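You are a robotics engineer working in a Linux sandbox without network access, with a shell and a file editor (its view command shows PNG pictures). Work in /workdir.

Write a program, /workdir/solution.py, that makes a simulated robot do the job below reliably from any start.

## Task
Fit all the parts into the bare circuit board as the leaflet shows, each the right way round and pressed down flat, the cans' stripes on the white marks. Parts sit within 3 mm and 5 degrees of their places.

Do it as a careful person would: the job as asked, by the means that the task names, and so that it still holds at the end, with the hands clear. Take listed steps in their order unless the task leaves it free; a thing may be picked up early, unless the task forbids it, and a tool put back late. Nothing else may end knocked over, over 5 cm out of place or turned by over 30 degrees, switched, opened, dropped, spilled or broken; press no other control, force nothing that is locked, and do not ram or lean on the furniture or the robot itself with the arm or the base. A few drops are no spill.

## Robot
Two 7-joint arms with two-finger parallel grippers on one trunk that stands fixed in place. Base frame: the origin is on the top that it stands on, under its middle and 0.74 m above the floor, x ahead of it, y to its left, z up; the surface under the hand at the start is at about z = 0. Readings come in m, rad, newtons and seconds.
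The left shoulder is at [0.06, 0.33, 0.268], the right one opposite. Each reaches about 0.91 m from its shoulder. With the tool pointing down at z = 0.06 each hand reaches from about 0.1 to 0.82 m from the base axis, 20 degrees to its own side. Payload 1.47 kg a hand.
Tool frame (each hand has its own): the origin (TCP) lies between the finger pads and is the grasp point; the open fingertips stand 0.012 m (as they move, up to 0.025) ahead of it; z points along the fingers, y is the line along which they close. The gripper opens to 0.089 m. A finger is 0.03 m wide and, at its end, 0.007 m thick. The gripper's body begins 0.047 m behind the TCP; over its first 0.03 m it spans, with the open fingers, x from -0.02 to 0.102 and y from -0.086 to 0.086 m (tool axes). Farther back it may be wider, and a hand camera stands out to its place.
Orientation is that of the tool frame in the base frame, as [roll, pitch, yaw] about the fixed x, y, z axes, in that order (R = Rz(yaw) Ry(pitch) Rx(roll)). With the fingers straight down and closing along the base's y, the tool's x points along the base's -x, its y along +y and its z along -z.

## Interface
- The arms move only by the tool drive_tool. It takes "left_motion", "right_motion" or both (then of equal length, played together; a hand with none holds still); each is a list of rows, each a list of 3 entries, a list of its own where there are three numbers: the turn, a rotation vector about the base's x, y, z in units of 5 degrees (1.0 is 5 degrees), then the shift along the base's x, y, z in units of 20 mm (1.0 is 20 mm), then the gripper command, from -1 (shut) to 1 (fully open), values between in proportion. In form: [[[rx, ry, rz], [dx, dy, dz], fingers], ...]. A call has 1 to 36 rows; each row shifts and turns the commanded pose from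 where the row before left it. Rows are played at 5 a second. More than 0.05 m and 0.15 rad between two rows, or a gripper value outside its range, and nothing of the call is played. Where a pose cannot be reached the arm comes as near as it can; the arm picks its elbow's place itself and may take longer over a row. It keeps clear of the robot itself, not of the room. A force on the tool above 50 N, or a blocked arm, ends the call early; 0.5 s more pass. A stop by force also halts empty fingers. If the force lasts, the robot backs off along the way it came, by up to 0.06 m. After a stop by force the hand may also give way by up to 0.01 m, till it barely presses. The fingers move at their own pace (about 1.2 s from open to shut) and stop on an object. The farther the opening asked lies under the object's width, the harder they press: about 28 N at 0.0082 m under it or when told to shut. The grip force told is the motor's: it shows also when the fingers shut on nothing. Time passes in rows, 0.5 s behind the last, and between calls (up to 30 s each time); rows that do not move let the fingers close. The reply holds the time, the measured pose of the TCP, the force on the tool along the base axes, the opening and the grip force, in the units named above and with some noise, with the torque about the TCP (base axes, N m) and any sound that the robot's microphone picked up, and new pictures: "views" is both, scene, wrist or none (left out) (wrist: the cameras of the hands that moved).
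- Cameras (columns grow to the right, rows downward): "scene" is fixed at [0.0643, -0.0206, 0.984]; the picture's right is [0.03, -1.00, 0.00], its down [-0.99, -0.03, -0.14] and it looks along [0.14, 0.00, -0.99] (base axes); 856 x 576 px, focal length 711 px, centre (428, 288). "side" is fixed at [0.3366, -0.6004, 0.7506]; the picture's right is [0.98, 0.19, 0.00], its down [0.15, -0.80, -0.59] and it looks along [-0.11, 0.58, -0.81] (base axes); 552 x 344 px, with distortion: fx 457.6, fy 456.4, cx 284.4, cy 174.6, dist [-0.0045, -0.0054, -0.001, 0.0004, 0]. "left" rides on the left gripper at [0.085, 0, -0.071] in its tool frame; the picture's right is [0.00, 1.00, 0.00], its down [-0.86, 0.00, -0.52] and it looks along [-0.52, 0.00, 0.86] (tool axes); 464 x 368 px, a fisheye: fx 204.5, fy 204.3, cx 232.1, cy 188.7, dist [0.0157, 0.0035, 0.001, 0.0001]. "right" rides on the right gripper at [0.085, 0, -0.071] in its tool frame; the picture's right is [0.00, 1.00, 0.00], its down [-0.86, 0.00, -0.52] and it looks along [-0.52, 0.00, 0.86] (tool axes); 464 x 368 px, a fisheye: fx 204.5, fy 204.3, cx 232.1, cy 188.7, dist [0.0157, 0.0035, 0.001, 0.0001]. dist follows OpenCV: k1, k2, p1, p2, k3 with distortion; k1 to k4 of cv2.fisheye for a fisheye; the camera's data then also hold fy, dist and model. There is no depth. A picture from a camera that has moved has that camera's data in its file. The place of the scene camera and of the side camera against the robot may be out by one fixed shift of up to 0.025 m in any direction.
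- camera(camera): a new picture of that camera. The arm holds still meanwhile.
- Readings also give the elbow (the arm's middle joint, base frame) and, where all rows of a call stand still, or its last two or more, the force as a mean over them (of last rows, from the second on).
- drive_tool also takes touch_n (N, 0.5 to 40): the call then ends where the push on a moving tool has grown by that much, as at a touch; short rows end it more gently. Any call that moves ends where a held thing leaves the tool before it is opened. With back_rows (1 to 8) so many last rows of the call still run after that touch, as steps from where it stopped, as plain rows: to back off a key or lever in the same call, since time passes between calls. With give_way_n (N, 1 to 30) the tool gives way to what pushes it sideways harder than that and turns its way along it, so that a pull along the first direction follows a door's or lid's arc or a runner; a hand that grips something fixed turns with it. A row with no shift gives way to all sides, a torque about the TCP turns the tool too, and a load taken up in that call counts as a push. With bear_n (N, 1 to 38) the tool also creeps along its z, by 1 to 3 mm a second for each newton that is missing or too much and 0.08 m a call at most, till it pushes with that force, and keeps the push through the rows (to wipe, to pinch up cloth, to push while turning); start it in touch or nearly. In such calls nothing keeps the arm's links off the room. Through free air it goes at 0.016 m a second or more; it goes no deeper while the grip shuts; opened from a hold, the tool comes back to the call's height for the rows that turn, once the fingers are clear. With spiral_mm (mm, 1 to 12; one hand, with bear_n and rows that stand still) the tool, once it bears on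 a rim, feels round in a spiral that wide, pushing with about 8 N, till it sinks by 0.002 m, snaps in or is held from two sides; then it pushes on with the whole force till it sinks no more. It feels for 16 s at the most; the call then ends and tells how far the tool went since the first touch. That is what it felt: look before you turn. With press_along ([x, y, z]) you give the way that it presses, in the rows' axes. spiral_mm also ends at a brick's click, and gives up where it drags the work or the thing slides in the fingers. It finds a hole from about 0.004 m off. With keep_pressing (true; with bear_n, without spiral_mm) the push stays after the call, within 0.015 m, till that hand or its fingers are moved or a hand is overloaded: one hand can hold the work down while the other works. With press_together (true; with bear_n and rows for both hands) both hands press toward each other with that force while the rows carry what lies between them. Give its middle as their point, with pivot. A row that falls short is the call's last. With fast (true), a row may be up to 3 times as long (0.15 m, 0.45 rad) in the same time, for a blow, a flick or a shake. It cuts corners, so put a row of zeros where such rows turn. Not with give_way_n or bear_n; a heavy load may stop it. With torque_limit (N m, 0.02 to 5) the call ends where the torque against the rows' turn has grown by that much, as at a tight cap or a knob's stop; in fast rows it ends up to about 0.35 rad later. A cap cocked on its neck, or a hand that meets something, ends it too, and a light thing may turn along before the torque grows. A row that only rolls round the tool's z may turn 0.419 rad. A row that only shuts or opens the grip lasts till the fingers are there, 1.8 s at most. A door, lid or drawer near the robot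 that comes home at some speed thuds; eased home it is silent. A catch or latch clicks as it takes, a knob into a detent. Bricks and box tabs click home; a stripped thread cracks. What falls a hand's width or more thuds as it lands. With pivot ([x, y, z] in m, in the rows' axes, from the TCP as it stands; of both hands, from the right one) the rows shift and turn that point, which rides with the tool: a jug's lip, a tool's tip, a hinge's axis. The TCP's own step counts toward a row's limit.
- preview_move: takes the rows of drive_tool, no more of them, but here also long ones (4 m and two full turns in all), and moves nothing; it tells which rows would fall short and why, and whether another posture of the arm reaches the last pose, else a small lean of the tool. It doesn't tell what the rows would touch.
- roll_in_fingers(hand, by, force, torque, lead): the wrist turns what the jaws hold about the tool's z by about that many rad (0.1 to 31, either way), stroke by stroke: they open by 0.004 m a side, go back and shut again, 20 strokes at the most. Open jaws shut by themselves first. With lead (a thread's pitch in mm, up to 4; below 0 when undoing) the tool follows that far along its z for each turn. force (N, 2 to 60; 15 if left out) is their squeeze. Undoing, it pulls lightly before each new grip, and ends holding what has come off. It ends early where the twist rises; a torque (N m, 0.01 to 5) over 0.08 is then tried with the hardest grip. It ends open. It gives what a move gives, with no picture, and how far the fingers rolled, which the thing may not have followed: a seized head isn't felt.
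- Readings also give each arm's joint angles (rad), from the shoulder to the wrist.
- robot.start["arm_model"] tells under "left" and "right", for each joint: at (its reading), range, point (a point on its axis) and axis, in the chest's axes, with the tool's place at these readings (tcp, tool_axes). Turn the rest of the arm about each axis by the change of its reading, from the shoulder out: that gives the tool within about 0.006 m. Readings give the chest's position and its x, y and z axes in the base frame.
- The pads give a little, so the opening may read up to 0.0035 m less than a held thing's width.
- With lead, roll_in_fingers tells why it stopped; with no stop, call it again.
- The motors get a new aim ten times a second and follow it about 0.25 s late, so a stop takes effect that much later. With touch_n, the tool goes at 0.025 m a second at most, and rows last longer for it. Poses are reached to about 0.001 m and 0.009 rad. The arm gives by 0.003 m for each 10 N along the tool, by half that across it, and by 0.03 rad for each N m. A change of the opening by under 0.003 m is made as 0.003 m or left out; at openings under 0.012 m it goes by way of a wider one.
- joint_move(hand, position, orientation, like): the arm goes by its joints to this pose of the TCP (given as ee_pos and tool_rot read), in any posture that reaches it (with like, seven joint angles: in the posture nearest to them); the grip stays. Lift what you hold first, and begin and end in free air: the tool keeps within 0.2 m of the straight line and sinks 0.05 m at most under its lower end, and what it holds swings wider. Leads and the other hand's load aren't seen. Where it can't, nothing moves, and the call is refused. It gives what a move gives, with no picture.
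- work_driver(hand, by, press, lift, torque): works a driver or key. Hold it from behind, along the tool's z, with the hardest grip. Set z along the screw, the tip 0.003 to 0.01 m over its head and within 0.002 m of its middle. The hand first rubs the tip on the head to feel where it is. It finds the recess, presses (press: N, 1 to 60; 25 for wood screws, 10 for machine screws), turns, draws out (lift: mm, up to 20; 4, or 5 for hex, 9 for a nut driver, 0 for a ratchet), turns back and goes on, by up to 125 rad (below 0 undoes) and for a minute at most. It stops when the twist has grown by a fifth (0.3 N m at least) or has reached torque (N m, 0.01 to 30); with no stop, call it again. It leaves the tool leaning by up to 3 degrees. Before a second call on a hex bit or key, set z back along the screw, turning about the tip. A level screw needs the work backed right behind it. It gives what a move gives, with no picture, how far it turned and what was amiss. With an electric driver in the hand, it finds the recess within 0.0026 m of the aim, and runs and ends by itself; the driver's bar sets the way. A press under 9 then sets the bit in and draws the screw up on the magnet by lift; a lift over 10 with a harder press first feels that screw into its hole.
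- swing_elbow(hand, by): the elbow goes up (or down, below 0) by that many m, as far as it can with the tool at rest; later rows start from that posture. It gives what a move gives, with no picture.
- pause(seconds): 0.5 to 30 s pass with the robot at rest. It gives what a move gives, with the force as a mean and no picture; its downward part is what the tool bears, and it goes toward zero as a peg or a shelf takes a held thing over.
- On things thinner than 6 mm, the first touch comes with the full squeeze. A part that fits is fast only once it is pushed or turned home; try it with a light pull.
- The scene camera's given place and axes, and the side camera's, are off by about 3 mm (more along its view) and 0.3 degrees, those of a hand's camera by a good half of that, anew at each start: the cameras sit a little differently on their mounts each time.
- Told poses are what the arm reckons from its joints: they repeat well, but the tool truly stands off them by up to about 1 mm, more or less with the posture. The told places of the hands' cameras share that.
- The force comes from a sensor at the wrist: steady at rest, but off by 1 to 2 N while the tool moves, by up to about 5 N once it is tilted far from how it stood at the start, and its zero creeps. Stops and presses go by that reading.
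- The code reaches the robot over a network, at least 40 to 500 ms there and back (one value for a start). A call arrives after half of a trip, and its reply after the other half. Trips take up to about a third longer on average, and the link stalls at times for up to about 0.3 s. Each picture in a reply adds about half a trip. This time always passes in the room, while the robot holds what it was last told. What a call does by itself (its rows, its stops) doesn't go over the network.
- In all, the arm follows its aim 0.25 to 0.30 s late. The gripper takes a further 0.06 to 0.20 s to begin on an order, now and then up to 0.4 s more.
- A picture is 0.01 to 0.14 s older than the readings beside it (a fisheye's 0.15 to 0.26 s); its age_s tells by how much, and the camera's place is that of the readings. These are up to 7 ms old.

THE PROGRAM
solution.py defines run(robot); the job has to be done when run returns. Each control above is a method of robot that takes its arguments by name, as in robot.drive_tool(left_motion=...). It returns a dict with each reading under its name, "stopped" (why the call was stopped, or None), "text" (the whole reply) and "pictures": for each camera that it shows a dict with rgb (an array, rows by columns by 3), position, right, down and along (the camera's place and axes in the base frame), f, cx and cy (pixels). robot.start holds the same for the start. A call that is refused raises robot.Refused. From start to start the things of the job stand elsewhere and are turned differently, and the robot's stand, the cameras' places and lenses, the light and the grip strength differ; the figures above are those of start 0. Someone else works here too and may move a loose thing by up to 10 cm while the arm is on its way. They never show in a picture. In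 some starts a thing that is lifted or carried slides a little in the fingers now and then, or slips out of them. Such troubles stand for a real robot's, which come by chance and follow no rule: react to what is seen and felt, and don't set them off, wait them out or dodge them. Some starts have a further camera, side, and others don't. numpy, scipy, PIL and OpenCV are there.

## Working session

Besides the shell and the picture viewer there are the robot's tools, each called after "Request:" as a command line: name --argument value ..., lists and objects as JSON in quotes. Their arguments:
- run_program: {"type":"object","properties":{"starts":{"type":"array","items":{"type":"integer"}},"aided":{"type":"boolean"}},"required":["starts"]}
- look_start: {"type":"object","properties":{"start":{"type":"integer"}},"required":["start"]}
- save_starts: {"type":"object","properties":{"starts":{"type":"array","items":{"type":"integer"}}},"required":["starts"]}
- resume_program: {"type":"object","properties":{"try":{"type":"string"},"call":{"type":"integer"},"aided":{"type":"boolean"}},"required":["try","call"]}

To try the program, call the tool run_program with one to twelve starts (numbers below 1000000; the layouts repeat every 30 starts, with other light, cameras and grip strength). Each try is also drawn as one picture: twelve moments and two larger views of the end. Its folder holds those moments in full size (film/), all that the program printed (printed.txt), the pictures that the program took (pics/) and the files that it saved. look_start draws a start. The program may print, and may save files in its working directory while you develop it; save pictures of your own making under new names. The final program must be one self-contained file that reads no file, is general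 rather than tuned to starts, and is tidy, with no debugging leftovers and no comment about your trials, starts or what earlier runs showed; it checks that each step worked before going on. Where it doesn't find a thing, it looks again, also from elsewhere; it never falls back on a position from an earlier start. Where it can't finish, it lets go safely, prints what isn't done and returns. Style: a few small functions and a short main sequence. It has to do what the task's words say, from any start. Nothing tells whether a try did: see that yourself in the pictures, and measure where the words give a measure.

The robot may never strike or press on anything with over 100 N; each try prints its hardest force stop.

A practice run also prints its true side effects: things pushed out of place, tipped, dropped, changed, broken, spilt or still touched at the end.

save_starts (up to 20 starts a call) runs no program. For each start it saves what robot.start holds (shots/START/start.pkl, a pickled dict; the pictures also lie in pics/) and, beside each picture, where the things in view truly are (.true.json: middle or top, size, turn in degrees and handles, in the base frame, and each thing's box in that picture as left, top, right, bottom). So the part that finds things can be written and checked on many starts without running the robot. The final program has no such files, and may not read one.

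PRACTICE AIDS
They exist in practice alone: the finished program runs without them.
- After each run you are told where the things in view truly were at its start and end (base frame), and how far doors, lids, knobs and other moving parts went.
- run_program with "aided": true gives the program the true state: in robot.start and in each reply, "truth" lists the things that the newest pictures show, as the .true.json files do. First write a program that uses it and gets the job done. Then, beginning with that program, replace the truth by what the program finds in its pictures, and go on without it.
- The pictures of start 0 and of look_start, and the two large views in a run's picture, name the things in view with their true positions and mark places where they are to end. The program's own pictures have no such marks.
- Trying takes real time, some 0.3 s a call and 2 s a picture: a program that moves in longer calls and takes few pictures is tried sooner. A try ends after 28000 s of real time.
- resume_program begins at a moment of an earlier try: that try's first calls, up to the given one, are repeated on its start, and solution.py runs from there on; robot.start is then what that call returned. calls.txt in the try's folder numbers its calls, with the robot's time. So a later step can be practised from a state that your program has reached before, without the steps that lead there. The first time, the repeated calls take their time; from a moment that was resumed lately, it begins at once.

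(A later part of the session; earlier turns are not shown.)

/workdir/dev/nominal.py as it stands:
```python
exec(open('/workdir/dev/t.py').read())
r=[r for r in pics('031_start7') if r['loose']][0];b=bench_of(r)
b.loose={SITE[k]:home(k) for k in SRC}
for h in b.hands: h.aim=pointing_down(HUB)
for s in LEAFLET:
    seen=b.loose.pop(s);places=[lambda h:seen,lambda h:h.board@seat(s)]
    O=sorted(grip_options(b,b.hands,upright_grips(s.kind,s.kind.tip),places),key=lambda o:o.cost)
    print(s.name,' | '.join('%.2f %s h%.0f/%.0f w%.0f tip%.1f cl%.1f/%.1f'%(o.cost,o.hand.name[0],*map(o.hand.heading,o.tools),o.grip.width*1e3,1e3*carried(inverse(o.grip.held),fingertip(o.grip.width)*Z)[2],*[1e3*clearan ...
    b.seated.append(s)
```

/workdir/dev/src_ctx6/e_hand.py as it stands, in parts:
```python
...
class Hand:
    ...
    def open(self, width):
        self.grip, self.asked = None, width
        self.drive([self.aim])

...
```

Request:
run_program --starts '[14,11,15,18,3,22,23,24,25,26]' --aided true

```text
start 14: the program ran to its end; ended at 1150 s after 741 calls; force stops 0; side effects: none; picture: runs/037_start14/film.png
truly, at the start (base frame, m): round buzzer middle [0.198, 0.163, 0.016], turned -90.0 degrees; blue relay middle [0.198, -0.223, 0.019], turned -90.0 degrees; green terminal connector middle [0.198, 0.287, 0.02], turned -90.0 degrees; small transformer middle [0.198, 0.225, 0.02], turned -90.0 degrees; red film capacitor middle [0.198, -0.285, 0.021], turned -90.0 degrees; red film capacitor middle [0.198, -0.347, 0.021], turned -90.0 degrees; orange blade fuse middle [0.26, 0.287, 0.017], turned -90.0 degrees; orange blade fuse middle [0.26, 0.225, 0.017], turned -90.0 degrees; black can capacitor middle [0.322, 0.287, 0.024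], turned -90.0 degrees; black can capacitor middle [0.322, 0.225, 0.024], turned -90.0 degrees; black can capacitor middle [0.26, 0.163, 0.024], turned -90.0 degrees; green control card middle [0.259, -0.223, 0.025], turned -90.0 degrees; heat sink middle [0.323, -0.232, 0.03], turned -90.0 degrees; heat sink middle [0.323, -0.338, 0.03], turned -90.0 degrees; copper ring inductor middle [0.26, -0.291, 0.03], turned -90.0 degrees; brown can capacitor middle [0.26, -0.347, 0.031], turned -90.0 degrees
truly, at the end (base frame, m): round buzzer middle [0.217, -0.004, 0.023], turned -90.0 degrees; blue relay middle [0.207, -0.112, 0.025], turned -90.0 degrees; green terminal connector middle [0.207, 0.054, 0.026], turned -90.0 degrees; small transformer middle [0.207, 0.021, 0.027], turned -90.0 degrees; red film capacitor middle [0.226, -0.076, 0.027], turned -90.0 degrees; red film capacitor middle [0.203, -0.076, 0.027], turned -90.0 degrees; orange blade fuse middle [0.253, 0.054, 0.031], turned -90.0 degrees; orange blade fuse middle [0.279, 0.054, 0.031], turned -90.0 degrees; black can capacitor middle [0.238, 0.022, 0.031], turned -90.0 degrees; black can capacitor middle [0.261, 0.022, 0.031], turned -90.0 degrees; black can capacitor middle [0.285, 0.022, 0.031], turned -90.0 degrees; green control card middle [0.202, -0.034, 0.031], turned -90.0 degrees; heat sink middle [0.289, -0.094, 0.037], turned -90.0 degrees; heat sink middle [0.289, -0.026, 0.036], turned -90.0 degrees; copper ring inductor middle [0.249, -0.114, 0.036], turned -90.0 degrees; brown can capacitor middle [0.256, -0.076, 0.037], turned -90.0 degrees
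brown can C4: the part slipped out of the fingers
brown can C4: the part has to be laid in the open first
All parts are fitted.
tilts {'T2': 5, 'C3': 2, 'C4': 2}
F1:1top cpu 156

start 11: the program ran to its end; ended at 1323 s after 810 calls; force stops 1, the hardest at 50 N; side effects: none; picture: runs/037_start11/film.png
truly, at the start (base frame, m): round buzzer middle [0.198, 0.163, 0.016], turned -90.0 degrees; blue relay middle [0.198, -0.223, 0.019], turned -90.0 degrees; green terminal connector middle [0.198, 0.287, 0.02], turned -90.0 degrees; small transformer middle [0.198, 0.225, 0.02], turned -90.0 degrees; red film capacitor middle [0.198, -0.285, 0.021], turned -90.0 degrees; red film capacitor middle [0.198, -0.347, 0.021], turned -90.0 degrees; orange blade fuse middle [0.26, 0.287, 0.017], turned -90.0 degrees; orange blade fuse middle [0.26, 0.225, 0.017], turned -90.0 degrees; black can capacitor middle [0.322, 0.287, 0.024], turned -90.0 degrees; black can capacitor middle [0.322, 0.225, 0.024], turned -90.0 degrees; black can capacitor middle [0.26, 0.163, 0.024], turned -90.0 degrees; green control card middle [0.259, -0.223, 0.025], turned -90.0 degrees; heat sink middle [0.323, -0.232, 0.03], turned -90.0 degrees; heat sink middle [0.323, -0.338, 0.03], turned -90.0 degrees; copper ring inductor middle [0.26, -0.291, 0.03], turned -90.0 degrees; brown can capacitor middle [0.26, -0.347, 0.031], turned -90.0 degrees
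truly, at the end (base frame, m): round buzzer middle [0.217, -0.005, 0.022], turned -90.0 degrees; blue relay middle [0.207, -0.112, 0.025], turned -90.0 degrees; green terminal connector middle [0.207, 0.054, 0.027], turned -90.0 degrees; small transformer middle [0.207, 0.021, 0.027], turned -90.0 degrees; red film capacitor middle [0.226, -0.076, 0.027], turned -90.0 degrees; red film capacitor middle [0.203, -0.076, 0.027], turned -90.0 degrees; orange blade fuse middle [0.253, 0.054, 0.031], turned -90.0 degrees; orange blade fuse middle [0.279, 0.054, 0.031], turned -90.0 degrees; black can capacitor middle [0.237, 0.022, 0.031], turned -90.0 degrees; black can capacitor middle [0.261, 0.022, 0.03], turned -90.0 degrees; black can capacitor middle [0.285, 0.022, 0.031], turned -90.0 degrees; green control card middle [0.202, -0.034, 0.031], turned -90.0 degrees; heat sink middle [0.289, -0.094, 0.036], turned -90.0 degrees; heat sink middle [0.289, -0.026, 0.036], turned -90.0 degrees; copper ring inductor middle [0.249, -0.114, 0.036], turned -90.0 degrees; brown can capacitor middle [0.255, -0.076, 0.037], turned -90.0 degrees
black can C3: the part slipped out of the fingers
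black can C3: the part has to be laid in the open first
black can C3: the part has to be laid in the open first
All parts are fitted.
tilts {'BZ': 3, 'T2': 3}
BZ:2top F2:2top C3:1swing cpu 170

start 15: the program ran to its end; ended at 899 s after 616 calls; force stops 0; side effects: none; picture: runs/037_start15/film.png
truly, at the start (base frame, m): round buzzer middle [0.198, 0.163, 0.016], turned -90.0 degrees; blue relay middle [0.198, -0.223, 0.019], turned -90.0 degrees; green terminal connector middle [0.198, 0.287, 0.02], turned -90.0 degrees; small transformer middle [0.198, 0.225, 0.02], turned -90.0 degrees; red film capacitor middle [0.198, -0.285, 0.021], turned -90.0 degrees; red film capacitor middle [0.198, -0.347, 0.021], turned -90.0 degrees; orange blade fuse middle [0.26, 0.287, 0.017], turned -90.0 degrees; orange blade fuse middle [0.26, 0.225, 0.017], turned -90.0 degrees; black can capacitor middle [0.322, 0.287, 0.024], turned -90.0 degrees; black can capacitor middle [0.322, 0.225, 0.024], turned -90.0 degrees; black can capacitor middle [0.26, 0.163, 0.024], turned -90.0 degrees; green control card middle [0.259, -0.223, 0.025], turned -90.0 degrees; heat sink middle [0.323, -0.232, 0.03], turned -90.0 degrees; heat sink middle [0.323, -0.338, 0.03], turned -90.0 degrees; copper ring inductor middle [0.26, -0.291, 0.03], turned -90.0 degrees; brown can capacitor middle [0.26, -0.347, 0.031], turned -90.0 degrees
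truly, at the end (base frame, m): round buzzer middle [0.217, -0.004, 0.022], turned -90.0 degrees; blue relay middle [0.207, -0.112, 0.025], turned -90.0 degrees; green terminal connector middle [0.207, 0.054, 0.026], turned -90.0 degrees; small transformer middle [0.207, 0.022, 0.026], turned -90.0 degrees; red film capacitor middle [0.226, -0.076, 0.027], turned -90.0 degrees; red film capacitor middle [0.203, -0.076, 0.027], turned -90.0 degrees; orange blade fuse middle [0.253, 0.054, 0.031], turned -90.0 degrees; orange blade fuse middle [0.279, 0.054, 0.031], turned -90.0 degrees; black can capacitor middle [0.237, 0.022, 0.03], turned -90.0 degrees; black can capacitor middle [0.261, 0.022, 0.03], turned -90.0 degrees; black can capacitor middle [0.285, 0.022, 0.031], turned -90.0 degrees; green control card middle [0.202, -0.034, 0.031], turned -90.0 degrees; heat sink middle [0.289, -0.094, 0.036], turned -90.0 degrees; heat sink middle [0.289, -0.026, 0.037], turned -90.0 degrees; copper ring inductor middle [0.249, -0.114, 0.036], turned -90.0 degrees; brown can capacitor middle [0.255, -0.076, 0.037], turned -90.0 degrees
All parts are fitted.
tilts {}
F2:1top cpu 53

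start 18: the program ran to its end; ended at 950 s after 644 calls; force stops 1, the hardest at 50 N; side effects: none; picture: runs/037_start18/film.png
truly, at the start (base frame, m): round buzzer middle [0.198, 0.163, 0.016], turned -90.0 degrees; blue relay middle [0.198, -0.223, 0.019], turned -90.0 degrees; green terminal connector middle [0.198, 0.287, 0.02], turned -90.0 degrees; small transformer middle [0.198, 0.225, 0.02], turned -90.0 degrees; red film capacitor middle [0.198, -0.285, 0.021], turned -90.0 degrees; red film capacitor middle [0.198, -0.347, 0.021], turned -90.0 degrees; orange blade fuse middle [0.26, 0.287, 0.017], turned -90.0 degrees; orange blade fuse middle [0.26, 0.225, 0.017], turned -90.0 degrees; black can capacitor middle [0.322, 0.287, 0.024], turned -90.0 degrees; black can capacitor middle [0.322, 0.225, 0.024], turned -90.0 degrees; black can capacitor middle [0.26, 0.163, 0.024], turned -90.0 degrees; green control card middle [0.259, -0.223, 0.025], turned -90.0 degrees; heat sink middle [0.323, -0.232, 0.03], turned -90.0 degrees; heat sink middle [0.323, -0.338, 0.03], turned -90.0 degrees; copper ring inductor middle [0.26, -0.291, 0.03], turned -90.0 degrees; brown can capacitor middle [0.26, -0.347, 0.031], turned -90.0 degrees
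truly, at the end (base frame, m): round buzzer middle [0.217, -0.004, 0.022], turned -90.0 degrees; blue relay middle [0.207, -0.112, 0.025], turned -90.0 degrees; green terminal connector middle [0.207, 0.054, 0.026], turned -90.0 degrees; small transformer middle [0.207, 0.022, 0.026], turned -90.0 degrees; red film capacitor middle [0.226, -0.076, 0.027], turned -90.0 degrees; red film capacitor middle [0.203, -0.076, 0.027], turned -90.0 degrees; orange blade fuse middle [0.253, 0.054, 0.031], turned -90.0 degrees; orange blade fuse middle [0.279, 0.054, 0.031], turned -90.0 degrees; black can capacitor middle [0.237, 0.022, 0.03], turned -90.0 degrees; black can capacitor middle [0.261, 0.022, 0.03], turned -90.0 degrees; black can capacitor middle [0.285, 0.022, 0.031], turned -90.0 degrees; green control card middle [0.202, -0.034, 0.031], turned -90.0 degrees; heat sink middle [0.289, -0.026, 0.036], turned -90.0 degrees; heat sink middle [0.289, -0.094, 0.036], turned -90.0 degrees; copper ring inductor middle [0.249, -0.114, 0.036], turned -90.0 degrees; brown can capacitor middle [0.255, -0.076, 0.037], turned -90.0 degrees
All parts are fitted.
tilts {'T2': 2}
F2:3top cpu 53

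start 3: the program ran to its end; ended at 985 s after 673 calls; force stops 0; side effects: none; picture: runs/037_start3/film.png
truly, at the start (base frame, m): round buzzer middle [0.198, 0.163, 0.016], turned -90.0 degrees; blue relay middle [0.198, -0.223, 0.019], turned -90.0 degrees; green terminal connector middle [0.198, 0.287, 0.02], turned -90.0 degrees; small transformer middle [0.198, 0.225, 0.02], turned -90.0 degrees; red film capacitor middle [0.198, -0.285, 0.021], turned -90.0 degrees; red film capacitor middle [0.198, -0.347, 0.021], turned -90.0 degrees; orange blade fuse middle [0.26, 0.287, 0.017], turned -90.0 degrees; orange blade fuse middle [0.26, 0.225, 0.017], turned -90.0 degrees; black can capacitor middle [0.322, 0.287, 0.024], turned -90.0 degrees; black can capacitor middle [0.322, 0.225, 0.024], turned -90.0 degrees; black can capacitor middle [0.26, 0.163, 0.024], turned -90.0 degrees; green control card middle [0.259, -0.223, 0.025], turned -90.0 degrees; heat sink middle [0.323, -0.232, 0.03], turned -90.0 degrees; heat sink middle [0.323, -0.338, 0.03], turned -90.0 degrees; copper ring inductor middle [0.26, -0.291, 0.03], turned -90.0 degrees; brown can capacitor middle [0.26, -0.347, 0.031], turned -90.0 degrees
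truly, at the end (base frame, m): round buzzer middle [0.217, -0.004, 0.022], turned -90.0 degrees; blue relay middle [0.207, -0.112, 0.025], turned -90.0 degrees; green terminal connector middle [0.207, 0.054, 0.026], turned -90.0 degrees; small transformer middle [0.207, 0.021, 0.027], turned -90.0 degrees; red film capacitor middle [0.226, -0.076, 0.027], turned -90.0 degrees; red film capacitor middle [0.203, -0.076, 0.027], turned -90.0 degrees; orange blade fuse middle [0.253, 0.054, 0.031], turned -90.0 degrees; orange blade fuse middle [0.279, 0.054, 0.031], turned -90.0 degrees; black can capacitor middle [0.237, 0.022, 0.03], turned -90.0 degrees; black can capacitor middle [0.261, 0.022, 0.03], turned -90.0 degrees; black can capacitor middle [0.285, 0.022, 0.031], turned -90.0 degrees; green control card middle [0.202, -0.034, 0.031], turned -90.0 degrees; heat sink middle [0.289, -0.094, 0.036], turned -90.0 degrees; heat sink middle [0.289, -0.026, 0.037], turned -90.0 degrees; copper ring inductor middle [0.249, -0.114, 0.036], turned -90.0 degrees; brown can capacitor middle [0.255, -0.076, 0.037], turned -90.0 degrees
buzzer BZ: the fingers have no room with the part as it sits in them
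All parts are fitted.
tilts {'T2': 4}
BZ:2 C5:2 C6:2 F2:1top cpu 53

start 22: the program ran to its end; ended at 966 s after 647 calls; force stops 0; side effects: none; picture: runs/037_start22/film.png
truly, at the start (base frame, m): round buzzer middle [0.198, 0.163, 0.016], turned -90.0 degrees; blue relay middle [0.198, -0.223, 0.019], turned -90.0 degrees; green terminal connector middle [0.198, 0.287, 0.02], turned -90.0 degrees; small transformer middle [0.198, 0.225, 0.02], turned -90.0 degrees; red film capacitor middle [0.198, -0.285, 0.021], turned -90.0 degrees; red film capacitor middle [0.198, -0.347, 0.021], turned -90.0 degrees; orange blade fuse middle [0.26, 0.287, 0.017], turned -90.0 degrees; orange blade fuse middle [0.26, 0.225, 0.017], turned -90.0 degrees; black can capacitor middle [0.322, 0.287, 0.024], turned -90.0 degrees; black can capacitor middle [0.322, 0.225, 0.024], turned -90.0 degrees; black can capacitor middle [0.26, 0.163, 0.024], turned -90.0 degrees; green control card middle [0.259, -0.223, 0.025], turned -90.0 degrees; heat sink middle [0.323, -0.232, 0.03], turned -90.0 degrees; heat sink middle [0.323, -0.338, 0.03], turned -90.0 degrees; copper ring inductor middle [0.26, -0.291, 0.03], turned -90.0 degrees; brown can capacitor middle [0.26, -0.347, 0.031], turned -90.0 degrees
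truly, at the end (base frame, m): round buzzer middle [0.217, -0.004, 0.022], turned -90.0 degrees; blue relay middle [0.207, -0.112, 0.025], turned -90.0 degrees; green terminal connector middle [0.207, 0.054, 0.027], turned -90.0 degrees; small transformer middle [0.207, 0.022, 0.026], turned -90.0 degrees; red film capacitor middle [0.226, -0.076, 0.028], turned -90.0 degrees; red film capacitor middle [0.203, -0.076, 0.027], turned -90.0 degrees; orange blade fuse middle [0.253, 0.054, 0.031], turned -90.0 degrees; orange blade fuse middle [0.279, 0.054, 0.031], turned -90.0 degrees; black can capacitor middle [0.237, 0.022, 0.03], turned -90.0 degrees; black can capacitor middle [0.261, 0.022, 0.03], turned -90.0 degrees; black can capacitor middle [0.285, 0.022, 0.03], turned -90.0 degrees; green control card middle [0.202, -0.034, 0.031], turned -90.0 degrees; heat sink middle [0.289, -0.094, 0.036], turned -90.0 degrees; heat sink middle [0.289, -0.026, 0.036], turned -90.0 degrees; copper ring inductor middle [0.249, -0.114, 0.036], turned -90.0 degrees; brown can capacitor middle [0.255, -0.076, 0.037], turned -90.0 degrees
fuse F2: the right hand did not get where it was sent
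All parts are fitted.
tilts {'T2': 3, 'F1': 2}
F1:2top cpu 53

start 23: the program ran to its end; ended at 1474 s after 836 calls; force stops 0; side effects: none; picture: runs/037_start23/film.png
truly, at the start (base frame, m): round buzzer middle [0.198, 0.163, 0.016], turned -90.0 degrees; blue relay middle [0.198, -0.223, 0.019], turned -90.0 degrees; green terminal connector middle [0.198, 0.287, 0.02], turned -90.0 degrees; small transformer middle [0.198, 0.225, 0.02], turned -90.0 degrees; red film capacitor middle [0.198, -0.285, 0.021], turned -90.0 degrees; red film capacitor middle [0.198, -0.347, 0.021], turned -90.0 degrees; orange blade fuse middle [0.26, 0.287, 0.017], turned -90.0 degrees; orange blade fuse middle [0.26, 0.225, 0.017], turned -90.0 degrees; black can capacitor middle [0.322, 0.287, 0.024], turned -90.0 degrees; black can capacitor middle [0.322, 0.225, 0.024], turned -90.0 degrees; black can capacitor middle [0.26, 0.163, 0.024], turned -90.0 degrees; green control card middle [0.259, -0.223, 0.025], turned -90.0 degrees; heat sink middle [0.323, -0.232, 0.03], turned -90.0 degrees; heat sink middle [0.323, -0.338, 0.03], turned -90.0 degrees; copper ring inductor middle [0.26, -0.291, 0.03], turned -90.0 degrees; brown can capacitor middle [0.26, -0.347, 0.031], turned -90.0 degrees
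truly, at the end (base frame, m): round buzzer middle [0.217, -0.004, 0.022], turned -90.0 degrees; blue relay middle [0.207, -0.112, 0.025], turned -90.0 degrees; green terminal connector middle [0.207, 0.054, 0.026], turned -90.0 degrees; small transformer middle [0.207, 0.021, 0.027], turned -90.0 degrees; red film capacitor middle [0.226, -0.076, 0.027], turned 90.0 degrees; red film capacitor middle [0.203, -0.076, 0.027], turned -90.0 degrees; orange blade fuse middle [0.253, 0.054, 0.031], turned -90.0 degrees; orange blade fuse middle [0.279, 0.054, 0.031], turned -90.0 degrees; black can capacitor middle [0.237, 0.022, 0.03], turned -90.0 degrees; black can capacitor middle [0.261, 0.022, 0.03], turned -90.0 degrees; black can capacitor middle [0.285, 0.022, 0.03], turned -90.0 degrees; green control card middle [0.202, -0.034, 0.031], turned -90.0 degrees; heat sink middle [0.289, -0.094, 0.036], turned -90.0 degrees; heat sink middle [0.289, -0.026, 0.036], turned -90.0 degrees; copper ring inductor middle [0.249, -0.114, 0.036], turned -90.0 degrees; brown can capacitor middle [0.255, -0.076, 0.037], turned -90.0 degrees
buzzer BZ: the fingers have no room with the part as it sits in them
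film capacitor C5: the part slipped out of the fingers
film capacitor C5: the part slipped out of the fingers
film capacitor C5: the part has to be laid in the open first
All parts are fitted.
tilts {'T2': 5, 'C5': 3}
BZ:2 F2:1top L1:3 T1:2 cpu 143

start 24: the program ran to its end; ended at 1072 s after 687 calls; force stops 0; side effects: none; picture: runs/037_start24/film.png
truly, at the start (base frame, m): round buzzer middle [0.198, 0.163, 0.016], turned -90.0 degrees; blue relay middle [0.198, -0.223, 0.019], turned -90.0 degrees; green terminal connector middle [0.198, 0.287, 0.02], turned -90.0 degrees; small transformer middle [0.198, 0.225, 0.02], turned -90.0 degrees; red film capacitor middle [0.198, -0.285, 0.021], turned -90.0 degrees; red film capacitor middle [0.198, -0.347, 0.021], turned -90.0 degrees; orange blade fuse middle [0.26, 0.287, 0.017], turned -90.0 degrees; orange blade fuse middle [0.26, 0.225, 0.017], turned -90.0 degrees; black can capacitor middle [0.322, 0.287, 0.024], turned -90.0 degrees; black can capacitor middle [0.322, 0.225, 0.024], turned -90.0 degrees; black can capacitor middle [0.26, 0.163, 0.024], turned -90.0 degrees; green control card middle [0.259, -0.223, 0.025], turned -90.0 degrees; heat sink middle [0.323, -0.232, 0.03], turned -90.0 degrees; heat sink middle [0.323, -0.338, 0.03], turned -90.0 degrees; copper ring inductor middle [0.26, -0.291, 0.03], turned -90.0 degrees; brown can capacitor middle [0.26, -0.347, 0.031], turned -90.0 degrees
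truly, at the end (base frame, m): round buzzer middle [0.217, -0.004, 0.022], turned -90.0 degrees; blue relay middle [0.207, -0.112, 0.025], turned -90.0 degrees; green terminal connector middle [0.207, 0.054, 0.026], turned -90.0 degrees; small transformer middle [0.207, 0.021, 0.027], turned -90.0 degrees; red film capacitor middle [0.226, -0.076, 0.027], turned -90.0 degrees; red film capacitor middle [0.203, -0.076, 0.027], turned -90.0 degrees; orange blade fuse middle [0.253, 0.054, 0.031], turned -90.0 degrees; orange blade fuse middle [0.279, 0.054, 0.032], turned -90.0 degrees; black can capacitor middle [0.237, 0.022, 0.03], turned -90.0 degrees; black can capacitor middle [0.261, 0.022, 0.03], turned -90.0 degrees; black can capacitor middle [0.285, 0.022, 0.031], turned -90.0 degrees; green control card middle [0.202, -0.034, 0.032], turned -90.0 degrees; heat sink middle [0.289, -0.026, 0.036], turned -90.0 degrees; heat sink middle [0.289, -0.094, 0.036], turned -90.0 degrees; copper ring inductor middle [0.249, -0.114, 0.036], turned -90.0 degrees; brown can capacitor middle [0.255, -0.076, 0.037], turned -90.0 degrees
small transformer T2: the part slipped out of the fingers
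All parts are fitted.
tilts {'T2': 4}
 cpu 88

start 25: the program ran to its end; ended at 1055 s after 716 calls; force stops 1, the hardest at 50 N; side effects: none; picture: runs/037_start25/film.png
truly, at the start (base frame, m): round buzzer middle [0.198, 0.163, 0.016], turned -90.0 degrees; blue relay middle [0.198, -0.223, 0.019], turned -90.0 degrees; green terminal connector middle [0.198, 0.287, 0.02], turned -90.0 degrees; small transformer middle [0.198, 0.225, 0.02], turned -90.0 degrees; red film capacitor middle [0.198, -0.285, 0.021], turned -90.0 degrees; red film capacitor middle [0.198, -0.347, 0.021], turned -90.0 degrees; orange blade fuse middle [0.26, 0.287, 0.017], turned -90.0 degrees; orange blade fuse middle [0.26, 0.225, 0.017], turned -90.0 degrees; black can capacitor middle [0.322, 0.287, 0.024], turned -90.0 degrees; black can capacitor middle [0.322, 0.225, 0.024], turned -90.0 degrees; black can capacitor middle [0.26, 0.163, 0.024], turned -90.0 degrees; green control card middle [0.259, -0.223, 0.025], turned -90.0 degrees; heat sink middle [0.323, -0.232, 0.03], turned -90.0 degrees; heat sink middle [0.323, -0.338, 0.03], turned -90.0 degrees; copper ring inductor middle [0.26, -0.291, 0.03], turned -90.0 degrees; brown can capacitor middle [0.26, -0.347, 0.031], turned -90.0 degrees
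truly, at the end (base frame, m): round buzzer middle [0.217, -0.004, 0.022], turned -90.0 degrees; blue relay middle [0.207, -0.112, 0.025], turned -90.0 degrees; green terminal connector middle [0.207, 0.054, 0.026], turned -90.0 degrees; small transformer middle [0.207, 0.022, 0.026], turned -90.0 degrees; red film capacitor middle [0.226, -0.076, 0.027], turned -90.0 degrees; red film capacitor middle [0.203, -0.076, 0.027], turned -90.0 degrees; orange blade fuse middle [0.253, 0.054, 0.031], turned -90.0 degrees; orange blade fuse middle [0.279, 0.054, 0.031], turned -90.0 degrees; black can capacitor middle [0.237, 0.022, 0.031], turned -90.0 degrees; black can capacitor middle [0.261, 0.022, 0.03], turned -90.0 degrees; black can capacitor middle [0.285, 0.022, 0.03], turned -90.0 degrees; green control card middle [0.202, -0.034, 0.031], turned -90.0 degrees; heat sink middle [0.289, -0.094, 0.036], turned -90.0 degrees; heat sink middle [0.289, -0.026, 0.036], turned -90.0 degrees; copper ring inductor middle [0.249, -0.114, 0.036], turned -90.0 degrees; brown can capacitor middle [0.255, -0.076, 0.037], turned -90.0 degrees
black can C3: the fingers have no room with the part as it sits in them
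control card U1: the part slipped out of the fingers
All parts are fitted.
tilts {'T2': 2}
F1:1top F2:1top C3:2 U1:1swing cpu 113

start 26: the program ran to its end; ended at 1121 s after 665 calls; force stops 0; side effects: none; picture: runs/037_start26/film.png
truly, at the start (base frame, m): round buzzer middle [0.198, 0.163, 0.016], turned -90.0 degrees; blue relay middle [0.198, -0.223, 0.019], turned -90.0 degrees; green terminal connector middle [0.198, 0.287, 0.02], turned -90.0 degrees; small transformer middle [0.198, 0.225, 0.02], turned -90.0 degrees; red film capacitor middle [0.198, -0.285, 0.021], turned -90.0 degrees; red film capacitor middle [0.198, -0.347, 0.021], turned -90.0 degrees; orange blade fuse middle [0.26, 0.287, 0.017], turned -90.0 degrees; orange blade fuse middle [0.26, 0.225, 0.017], turned -90.0 degrees; black can capacitor middle [0.322, 0.287, 0.024], turned -90.0 degrees; black can capacitor middle [0.322, 0.225, 0.024], turned -90.0 degrees; black can capacitor middle [0.26, 0.163, 0.024], turned -90.0 degrees; green control card middle [0.259, -0.223, 0.025], turned -90.0 degrees; heat sink middle [0.323, -0.232, 0.03], turned -90.0 degrees; heat sink middle [0.323, -0.338, 0.03], turned -90.0 degrees; copper ring inductor middle [0.26, -0.291, 0.03], turned -90.0 degrees; brown can capacitor middle [0.26, -0.347, 0.031], turned -90.0 degrees
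truly, at the end (base frame, m): round buzzer middle [0.217, -0.004, 0.023], turned -90.0 degrees; blue relay middle [0.207, -0.112, 0.025], turned -90.0 degrees; green terminal connector middle [0.207, 0.054, 0.027], turned -90.0 degrees; small transformer middle [0.207, 0.021, 0.027], turned -90.0 degrees; red film capacitor middle [0.203, -0.076, 0.027], turned -90.0 degrees; red film capacitor middle [0.226, -0.076, 0.027], turned -90.0 degrees; orange blade fuse middle [0.253, 0.054, 0.031], turned -90.0 degrees; orange blade fuse middle [0.279, 0.054, 0.031], turned -90.0 degrees; black can capacitor middle [0.237, 0.022, 0.03], turned -90.0 degrees; black can capacitor middle [0.261, 0.022, 0.03], turned -90.0 degrees; black can capacitor middle [0.285, 0.022, 0.03], turned -90.0 degrees; green control card middle [0.202, -0.034, 0.031], turned -90.0 degrees; heat sink middle [0.289, -0.094, 0.036], turned -90.0 degrees; heat sink middle [0.289, -0.026, 0.036], turned -90.0 degrees; copper ring inductor middle [0.249, -0.114, 0.036], turned -90.0 degrees; brown can capacitor middle [0.255, -0.076, 0.037], turned -90.0 degrees
All parts are fitted.
tilts {'BZ': 2, 'T2': 5}
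J1:2 C6:2 C1:3 C2:2 C3:2 cpu 51
```

```bash
cd /workdir; export OMP_NUM_THREADS=1 OPENBLAS_NUM_THREADS=1; cat > dev/tilts.py <<'E'
import pickle,numpy as np,sys
for run in sys.argv[1:]:
    L=pickle.load(open('%s/log.pkl'%run,'rb'));last={};out=[]
    for r in L:
        for t in r['truth'] or []:
            c=np.array(t['centre'])
            if .18<c[0]<.31 and -.135<c[1]<.075 and c[2]<.04:
                k=(t['name'][:11],round(c[0]*50),round(c[1]*50));v=t.get('tilt')
                if v!=last.get(k,0) and max(v,last.get(k,0))>1: out.append('%s %s->%s@%s'%(k[0],last.get(k),v,r['tag'][0]))
                last[k]=v
    print(run,out)
E
python3 dev/tilts.py runs/037_start*; sed -n '/===== small/,/===== film capacitor C5/p' runs/037_start26/trace.txt | cut -c1-260
```

```text
runs/037_start11 ['round buzze None->3@T2', 'small trans 1->3@C5']
runs/037_start14 ['small trans 1->5@C5', 'black can c None->2@U1', 'brown can c None->90@C4', 'brown can c 90->2@L1']
runs/037_start15 []
runs/037_start18 ['small trans 1->2@C5']
runs/037_start22 ['small trans 0->3@C5', 'orange blad None->2@F2']
runs/037_start23 ['small trans 1->5@C5', 'red film ca None->3@C6']
runs/037_start24 ['small trans None->90@T2', 'small trans 1->4@C5']
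runs/037_start25 ['small trans 0->2@C5']
runs/037_start26 ['round buzze 0->2@J1', 'small trans 0->5@C5']
runs/037_start3 ['small trans 0->4@C5']
[ 251] ===== small transformer T2 call 140
[ 251] choose right [(0.08, 'r', 256, 19, '*'), (0.09, 'r', 256, 19), (0.12, 'r', 256, 19)] 0.08
[ 259] confirm [198.5 224.9  14.2][ 0.  0. -0.] -> [197.6 225.   14.8][-0.   0.  -0.2]
[ 270] closed 19.0 18.9 [-0.3  0.   0.5] [-0.4 -0.7 -0.2] 
[ 284]  press 6  [-0.2 -0.1  2.5][-0.   0.1 -0.1] 11.7/0 9.5/0 7.3/1 5.9/2 4.1/4 2.5/6
[ 286]   caught [-0.1  0.6  0.1] [-2.  -8.4  3.7]
[ 288]  press 21 SNAP [-0.1  0.1  1.2][-0.   0.1 -0.2] 1.2/6
[ 288]  press 39 SNAP [-0.1  0.1  1.2][-0.   0.1 -0.2] 
[ 293] ===== terminal J1 call 166
[ 293] choose right [(0.58, 'r', 257, 16, '*'), (0.61, 'r', 257, 16), (0.87, 'r', 167, 12)] 0.58
[ 301] confirm [197.8 287.   14.2][ 0.  0. -0.] -> [197.8 286.7  14.8][-0.   0.  -0.2]
[ 312] closed 16.0 16.1 [-0.5  0.   0.5] [-0.3 -0.6 -0.1] 
[ 324]  press 6  [0.6 0.3 5.4][ 0.1 -0.1 -0.1] 12.1/-0 9.9/-0 7.5/-0 5.9/2 5.4/6
[ 327]   free [ 0.   4.2 -0.7] [-0.7 -1.3 -4.3]
[ 336]  press 6  [0.1 0.1 3.7][-0.2 -0.   0.2] 10.9/-0 8.9/-0 6.7/0 6.1/2 4.6/6 3.7/9
[ 338]   caught [-0.1  0.7  0. ] [ 0.7 -9.1 -1. ]
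[ 341]  press 21 SNAP [-0.1 -0.1  1.3][ 0.4  0.1 -0.1] 3.0/10 1.3/8
[ 341]  press 39 SNAP [-0.1 -0.1  1.3][ 0.4  0.1 -0.1] 
[ 347] ===== film capacitor C5 call 202
```

```bash
cd /workdir; export OMP_NUM_THREADS=1 OPENBLAS_NUM_THREADS=1; python3 dev/nominal.py 2>&1 | tail -20
```

```text
K1 0.14 l h256/252 w19 tip7.0 cl7.0/1.0 | 0.17 l h76/72 w19 tip7.0 cl7.0/1.0 | 0.23 l h166/162 w15 tip3.0 cl3.0/0.0
BZ 0.00 r h164/154 w12 tip2.0 cl2.0/2.0 | 0.10 l h140/155 w12 tip2.0 cl2.0/2.0 | 0.15 r h344/334 w12 tip2.0 cl2.0/2.0
T2 0.08 r h256/247 w19 tip4.0 cl4.0/0.9 | 0.09 r h256/247 w19 tip6.0 cl6.0/1.3 | 0.12 r h256/247 w19 tip8.0 cl8.0/1.3
J1 0.58 r h257/249 w16 tip6.0 cl6.0/-0.8 | 0.61 r h257/249 w16 tip8.0 cl8.0/-0.8 | 0.87 r h167/159 w12 tip8.0 cl8.0/2.0
C5 0.06 l h257/248 w25 tip5.0 cl5.0/1.8 | 0.09 l h257/248 w25 tip7.0 cl7.0/1.8 | 0.12 l h257/248 w25 tip9.0 cl9.0/1.8
C6 0.28 l h258/251 w25 tip9.0 cl9.0/-0.0 | 0.54 r h173/241 w25 tip9.0 cl9.0/-0.0 | 0.83 l h258/251 w25 tip5.0 cl5.0/-1.2
F1 0.00 r h70/60 w19 tip3.5 cl3.5/3.5 | 0.03 r h70/60 w19 tip5.5 cl5.5/5.5 | 0.05 r h250/240 w19 tip3.5 cl3.5/3.5
F2 0.08 r h252/243 w19 tip3.5 cl3.5/3.5 | 0.11 r h252/243 w19 tip5.5 cl5.5/5.5 | 0.13 r h72/63 w19 tip3.5 cl3.5/3.5
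C1 0.13 r h68/57 w16 tip14.0 cl14.0/0.0 | 0.13 l h40/54 w16 tip14.0 cl14.0/0.0 | 0.43 r h248/237 w16 tip14.0 cl14.0/0.0
C2 0.14 r h65/60 w16 tip14.0 cl12.8/-0.0 | 0.29 l h22/57 w16 tip14.0 cl12.8/-0.0 | 0.44 r h245/240 w16 tip14.0 cl8.4/-0.0
C3 0.05 r h67/63 w16 tip10.0 cl10.0/2.8 | 0.08 r h67/63 w16 tip12.0 cl12.0/3.5 | 0.11 r h67/63 w16 tip14.0 cl14.0/3.5
U1 0.11 l h250/249 w40 tip16.0 cl16.0/0.3 | 0.14 l h250/249 w40 tip20.0 cl20.0/1.0 | 0.14 l h250/249 w40 tip18.0 cl18.0/0.3
Q1 0.00 r h110/143 w12 tip22.0 cl22.0/22.0 | 0.00 l h155/147 w12 tip22.0 cl22.0/22.0 | 0.03 r h110/143 w12 tip24.0 cl24.0/24.0
Q2 0.00 r h88/136 w12 tip22.0 cl22.0/18.0 | 0.03 r h88/136 w12 tip24.0 cl22.6/18.0 | 0.06 r h88/136 w12 tip26.0 cl23.7/20.0
C4 0.23 l h74/64 w25 tip22.0 cl18.9/9.4 | 0.26 l h74/64 w25 tip24.0 cl18.9/9.4 | 0.29 l h74/64 w25 tip26.0 cl19.0/9.4
L1 0.08 l h252/247 w14 tip15.0 cl15.0/3.2 | 0.11 l h252/247 w14 tip17.0 cl17.0/3.2 | 0.14 l h252/247 w14 tip19.0 cl19.0/3.2
T1 0.01 r h62/58 w42 tip18.0 cl18.0/1.3 | 0.01 l h33/62 w42 tip18.0 cl18.0/1.3 | 0.04 r h62/58 w42 tip20.0 cl20.0/1.3
```

```bash
cd /workdir; sed -n '/===== buzzer/,/===== small/p' runs/037_start3/trace.txt | cut -c1-230; sed -n '/===== buzzer/,/===== small/p' runs/037_start23/trace.txt | cut -c1-230 | head -8;  sed -n '/===== fuse F1/,/===== black/p' runs/037_start22/trace.txt | cut -c1-700; grep -h -A2 -B1 '50 N' runs/037_start*/trace.txt | cut -c1-200
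```

```text
[ 161] ===== buzzer BZ call 108
[ 173] choose right [(0.01, 'r', 164, 12, '*'), (0.1, 'l', 141, 12), (0.16, 'r', 344, 12)] 0.01
[ 180] confirm [198.3 162.6  14.3][0.  0.  0.2] -> [198.1 162.9  14.4][-0.  -0.  -0.2]
[ 190] STOPPED 121 stopped in row 11 (right hand): the force on the tool changed by as much as was asked; the commanded pose now lies on the row's line, as far along as 
[ 191] closed 12.0 12.1 [ 0.4  0.  -2.5] [-0.1  0.4  0.3] flat
[ 203]  press 6  [-18.8 167.6  -6. ][-0.1 -0.1 -0. ] 11.9/-0 9.3/-0 6.8/-0 4.7/0 2.8/-0 0.2/0 0.0/4 0.0/8
[ 207] TROUBLE the fingers have no room with the part as it sits in them  [] ['persist', 'fit', 'insert']
[ 213] choose left [(0.0, 'r', 165, 12), (0.11, 'l', 140, 12, '*'), (0.15, 'r', 345, 12)] 0.11
[ 219] confirm [198.1 162.9  14.4][-0.  -0.  -0.2] -> [198.3 162.7  14.3][0.  0.  0.2]
[ 229] STOPPED 146 stopped in row 11 (left hand): the force on the tool changed by as much as was asked; the commanded pose now lies on the row's line, as far along as t
[ 230] closed 12.0 12.1 [-0.3  0.  -1.7] [-1.3  0.2  0.4] flat
[ 241]  press 6  [ 0.3 -0.2  3.4][-0.3 -0.2  0.1] 11.6/-0 9.4/-0 7.4/1 5.5/2 4.5/5 3.4/7
[ 243]   caught [ 0.1  0.3 -0. ] [-2.  -9.2 -2.6]
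[ 245]  press 15 SNAP [ 0.3 -0.5 -0. ][-0.3 -0.1 -0.3] 2.9/9 -0.0/8
[ 245]  press 39 SNAP [ 0.3 -0.5 -0. ][-0.3 -0.1 -0.3] 
[ 249] ===== small transformer T2 call 164
[ 175] ===== buzzer BZ call 109
[ 193] choose right [(0.01, 'r', 165, 12, '*'), (0.1, 'l', 140, 12), (0.16, 'r', 345, 12)] 0.01
[ 201] confirm [197.9 163.3  14.3][ 0.   0.  -0.3] -> [197.4 163.   14.3][-0.   0.   0.1]
[ 211] STOPPED 122 stopped in row 11 (right hand): the force on the tool changed by as much as was asked; the commanded pose now lies on the row's line, as far along as 
[ 212] closed 12.0 12.0 [ 0.2  0.  -2.5] [-0.4 -0.2  0.5] flat
[ 226]  press 6  [-18.9 167.4  -5.9][-0.  -0.3  0.2] 11.2/0 9.4/0 7.3/0 4.6/0 2.5/0 0.7/0 0.2/5 0.2/8
[ 230] TROUBLE the fingers have no room with the part as it sits in them  [] ['persist', 'fit', 'insert']
[ 236] choose left [(0.0, 'r', 164, 12), (0.11, 'l', 141, 12, '*'), (0.15, 'r', 344, 12)] 0.11
[ 387] ===== fuse F1 call 254
[ 399] choose right [(0.01, 'r', 70, 19, '*'), (0.04, 'r', 70, 19), (0.06, 'r', 250, 19)] 0.01
[ 408] confirm [260.3 225.9  14.2][0.  0.  0.1] -> [260.  225.5  13.1][ 0. -0. -0.]
[ 418] closed 19.0 19.2 [-0.6  0.   0.2] [-0.4 -0.1  0.5] 
[ 429]  press 6  [-0.   0.3  6. ][ 0.1  0.2 -0. ] 11.4/-0 8.9/0 7.6/2 6.6/5 6.0/7
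[ 431]   caught [-0.3  0.7 -0. ] [ 1.6 -9.1 -9.4]
[ 434]  press 21  [0.  0.4 5.5][ 0.1  0.1 -0. ] 5.9/10 5.9/14 5.8/18 5.5/22
[ 440]  press 6  [0.  0.3 6.1][ 0.1 -0.2  0. ] 9.5/-0 7.8/1 6.8/4 6.1/7
[ 443]   caught [-0.1  1.   0.1] [ 1.6 -9.7 -8.2]
[ 448]  press 23  [0.3 0.3 3.3][0.  0.  0.1] 6.0/8 6.0/11 5.6/17 5.3/20 3.5/21 3.3/23
[ 452]  press 39  [ 0.8  0.1 -2.5][-0.   0.2 -0. ] 1.9/24 0.0/26 -0.4/28 -2.5/27
[ 454]   caught [-0.3  0.9  0.2] [  6.1 -18.2 -24.7]
[ 473]  press 39 SNAP top 9.5/-0 7.1/-0 5.1/-0 3.5/2 3.4/6 3.3/10 3.2/16 3.2/19 3.1/22 3.1/26 2.7/27 0.2/3
[ 475] ===== fuse F2 call 321
[ 475] choose right [(0.08, 'r', 252, 19, '*'), (0.11, 'r', 252, 19), (0.14, 'r', 72, 19)] 0.08
[ 487] TROUBLE the right hand did not get where it was sent  [('[ 3.6  5.9 13.3][-0.6  0.4  0.1]', array([259.7, 287.7,  90. ]), 252, array([ 1.2,  0.8,  0. ,  1.3, -0. ,  1.1,  1.3]), ["right joints allow a turn about the tool's z of: [2.094, -4.712]"])] ['persist', 'fit', 'take_standing', 'travel', 'move']
[ 489] choose right [(0.08, 'r', 252, 19), (0.11, 'r', 252, 19), (0.14, 'r', 72, 19, '*')] 0.14
[ 502] confirm [259.7 287.7  14.2][0.  0.  0.1] -> [259.7 287.6  13.1][-0. -0. -0.]
[ 512] closed 19.0 19.2 [0.8 0.  0.9] [-0.4 -0.7  0.5] 
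[ 524]  press 6  [0.5 0.6 5.8][0.1 0.  0. ] 12.0/0 10.3/0 7.9/0 6.3/4 6.0/5 5.8/9
[ 526]   caught [-0.2  0.5 -0. ] [  2.4 -13.5 -12.7]
[ 531]  press 21  [0.5 0.4 3. ][0.4 0.2 0. ] 6.0/12 5.8/16 3.5/16 3.4/20 3.0/22
[ 532]  press 39 SNAP [ 0.6  0.4 -0.5][ 0.3 -0.1 -0.3] -0.5/18
[ 537] ===== black can C1 call 359
[ 520]   caught [ 0.3 -0.4  0.2] [ -4.1  -0.4 -16.3]
[ 540] STOPPED 380 stopped in row 1 (right hand): the force on the tool passed its limit at 50 N (the readings are from after the stop); the commanded pose is now the me
[ 540]  press 39 SNAP top 10.0/0 7.6/0 5.1/0 2.6/0 2.2/4 2.1/8 2.0/12 2.0/16 1.9/20 1.8/24 1.7/27 1.7/30 -1.1/2
[ 541] ===== black can C1 call 381
--
[ 747] choose right [(0.91, 'r', 75, 16, '*'), (0.91, 'r', 253, 16), (0.91, 'r', 164, 16)] 0.91
[ 752] TROUBLE the right hand did not get where it was sent  [('[ 46.3 -44.5  60.3][ -0.1   0.1 -33.2]', array([194.9, 164.2,  69.3]), 75, array([ 3.1, -1. , -1.6,  2. , -1. ,  1.3, -0.7]), ['right ha
[ 757] swung right [ 1.3  0.1  0.1  1.9 -0.   1.2 -1.8]
[ 766] laid [194.6 164.6 130.3]
--
[ 510]   caught [ 0.1 -0.1  0.1] [ -2.   -2.6 -10.8]
[ 529] STOPPED 364 stopped in row 1 (right hand): the force on the tool passed its limit at 50 N (the readings are from after the stop); the commanded pose is now the me
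[ 529]  press 39 SNAP top 9.8/-0 7.6/0 5.4/0 3.2/0 2.2/2 2.0/9 1.9/13 1.9/16 1.8/21 1.7/26 1.7/29 -1.0/1
[ 530] ===== black can C1 call 365
--
[ 485]   caught [ 0.2 -0.2  0.1] [ -1.9  -2.9 -12.1]
[ 503] STOPPED 358 stopped in row 1 (right hand): the force on the tool passed its limit at 50 N (the readings are from after the stop); the commanded pose is now the me
[ 503]  press 39 SNAP top 9.9/-0 7.9/-0 5.3/-0 3.2/-0 2.4/5 2.3/8 2.2/12 2.1/15 2.0/21 2.0/24 1.9/28 -1.0/2
[ 504] ===== black can C1 call 359
--
[ 718] spots [[257.0, -222.0, 28.0], [189.0, 142.0, -1.0], [285.0, -51.0, 20.0]]
[ 730] TROUBLE the left hand did not get where it was sent  [('[ 7.7 99.4 40.1][-0.2 -0.2  5.9]', array([ 257.3, -222.4,   90. ]), 35, array([ 3.1, -1. , -1.6,  2. , -1. ,  1.3, -1.8]), ['left hand ou
[ 735] swung left [ 0.8  0.3  0.5  1.7 -0.1  1.2 -2.4]
[ 762] lying 6 0.86 (array([ 257.6, -222.8,   28.5]), 'z', array([  0.,  -0., 100.]), 'x', array([  -0., -100.,   -0.])) [('green contro', -90.0, 0, [259.0, -223.0, 25.0])]
```

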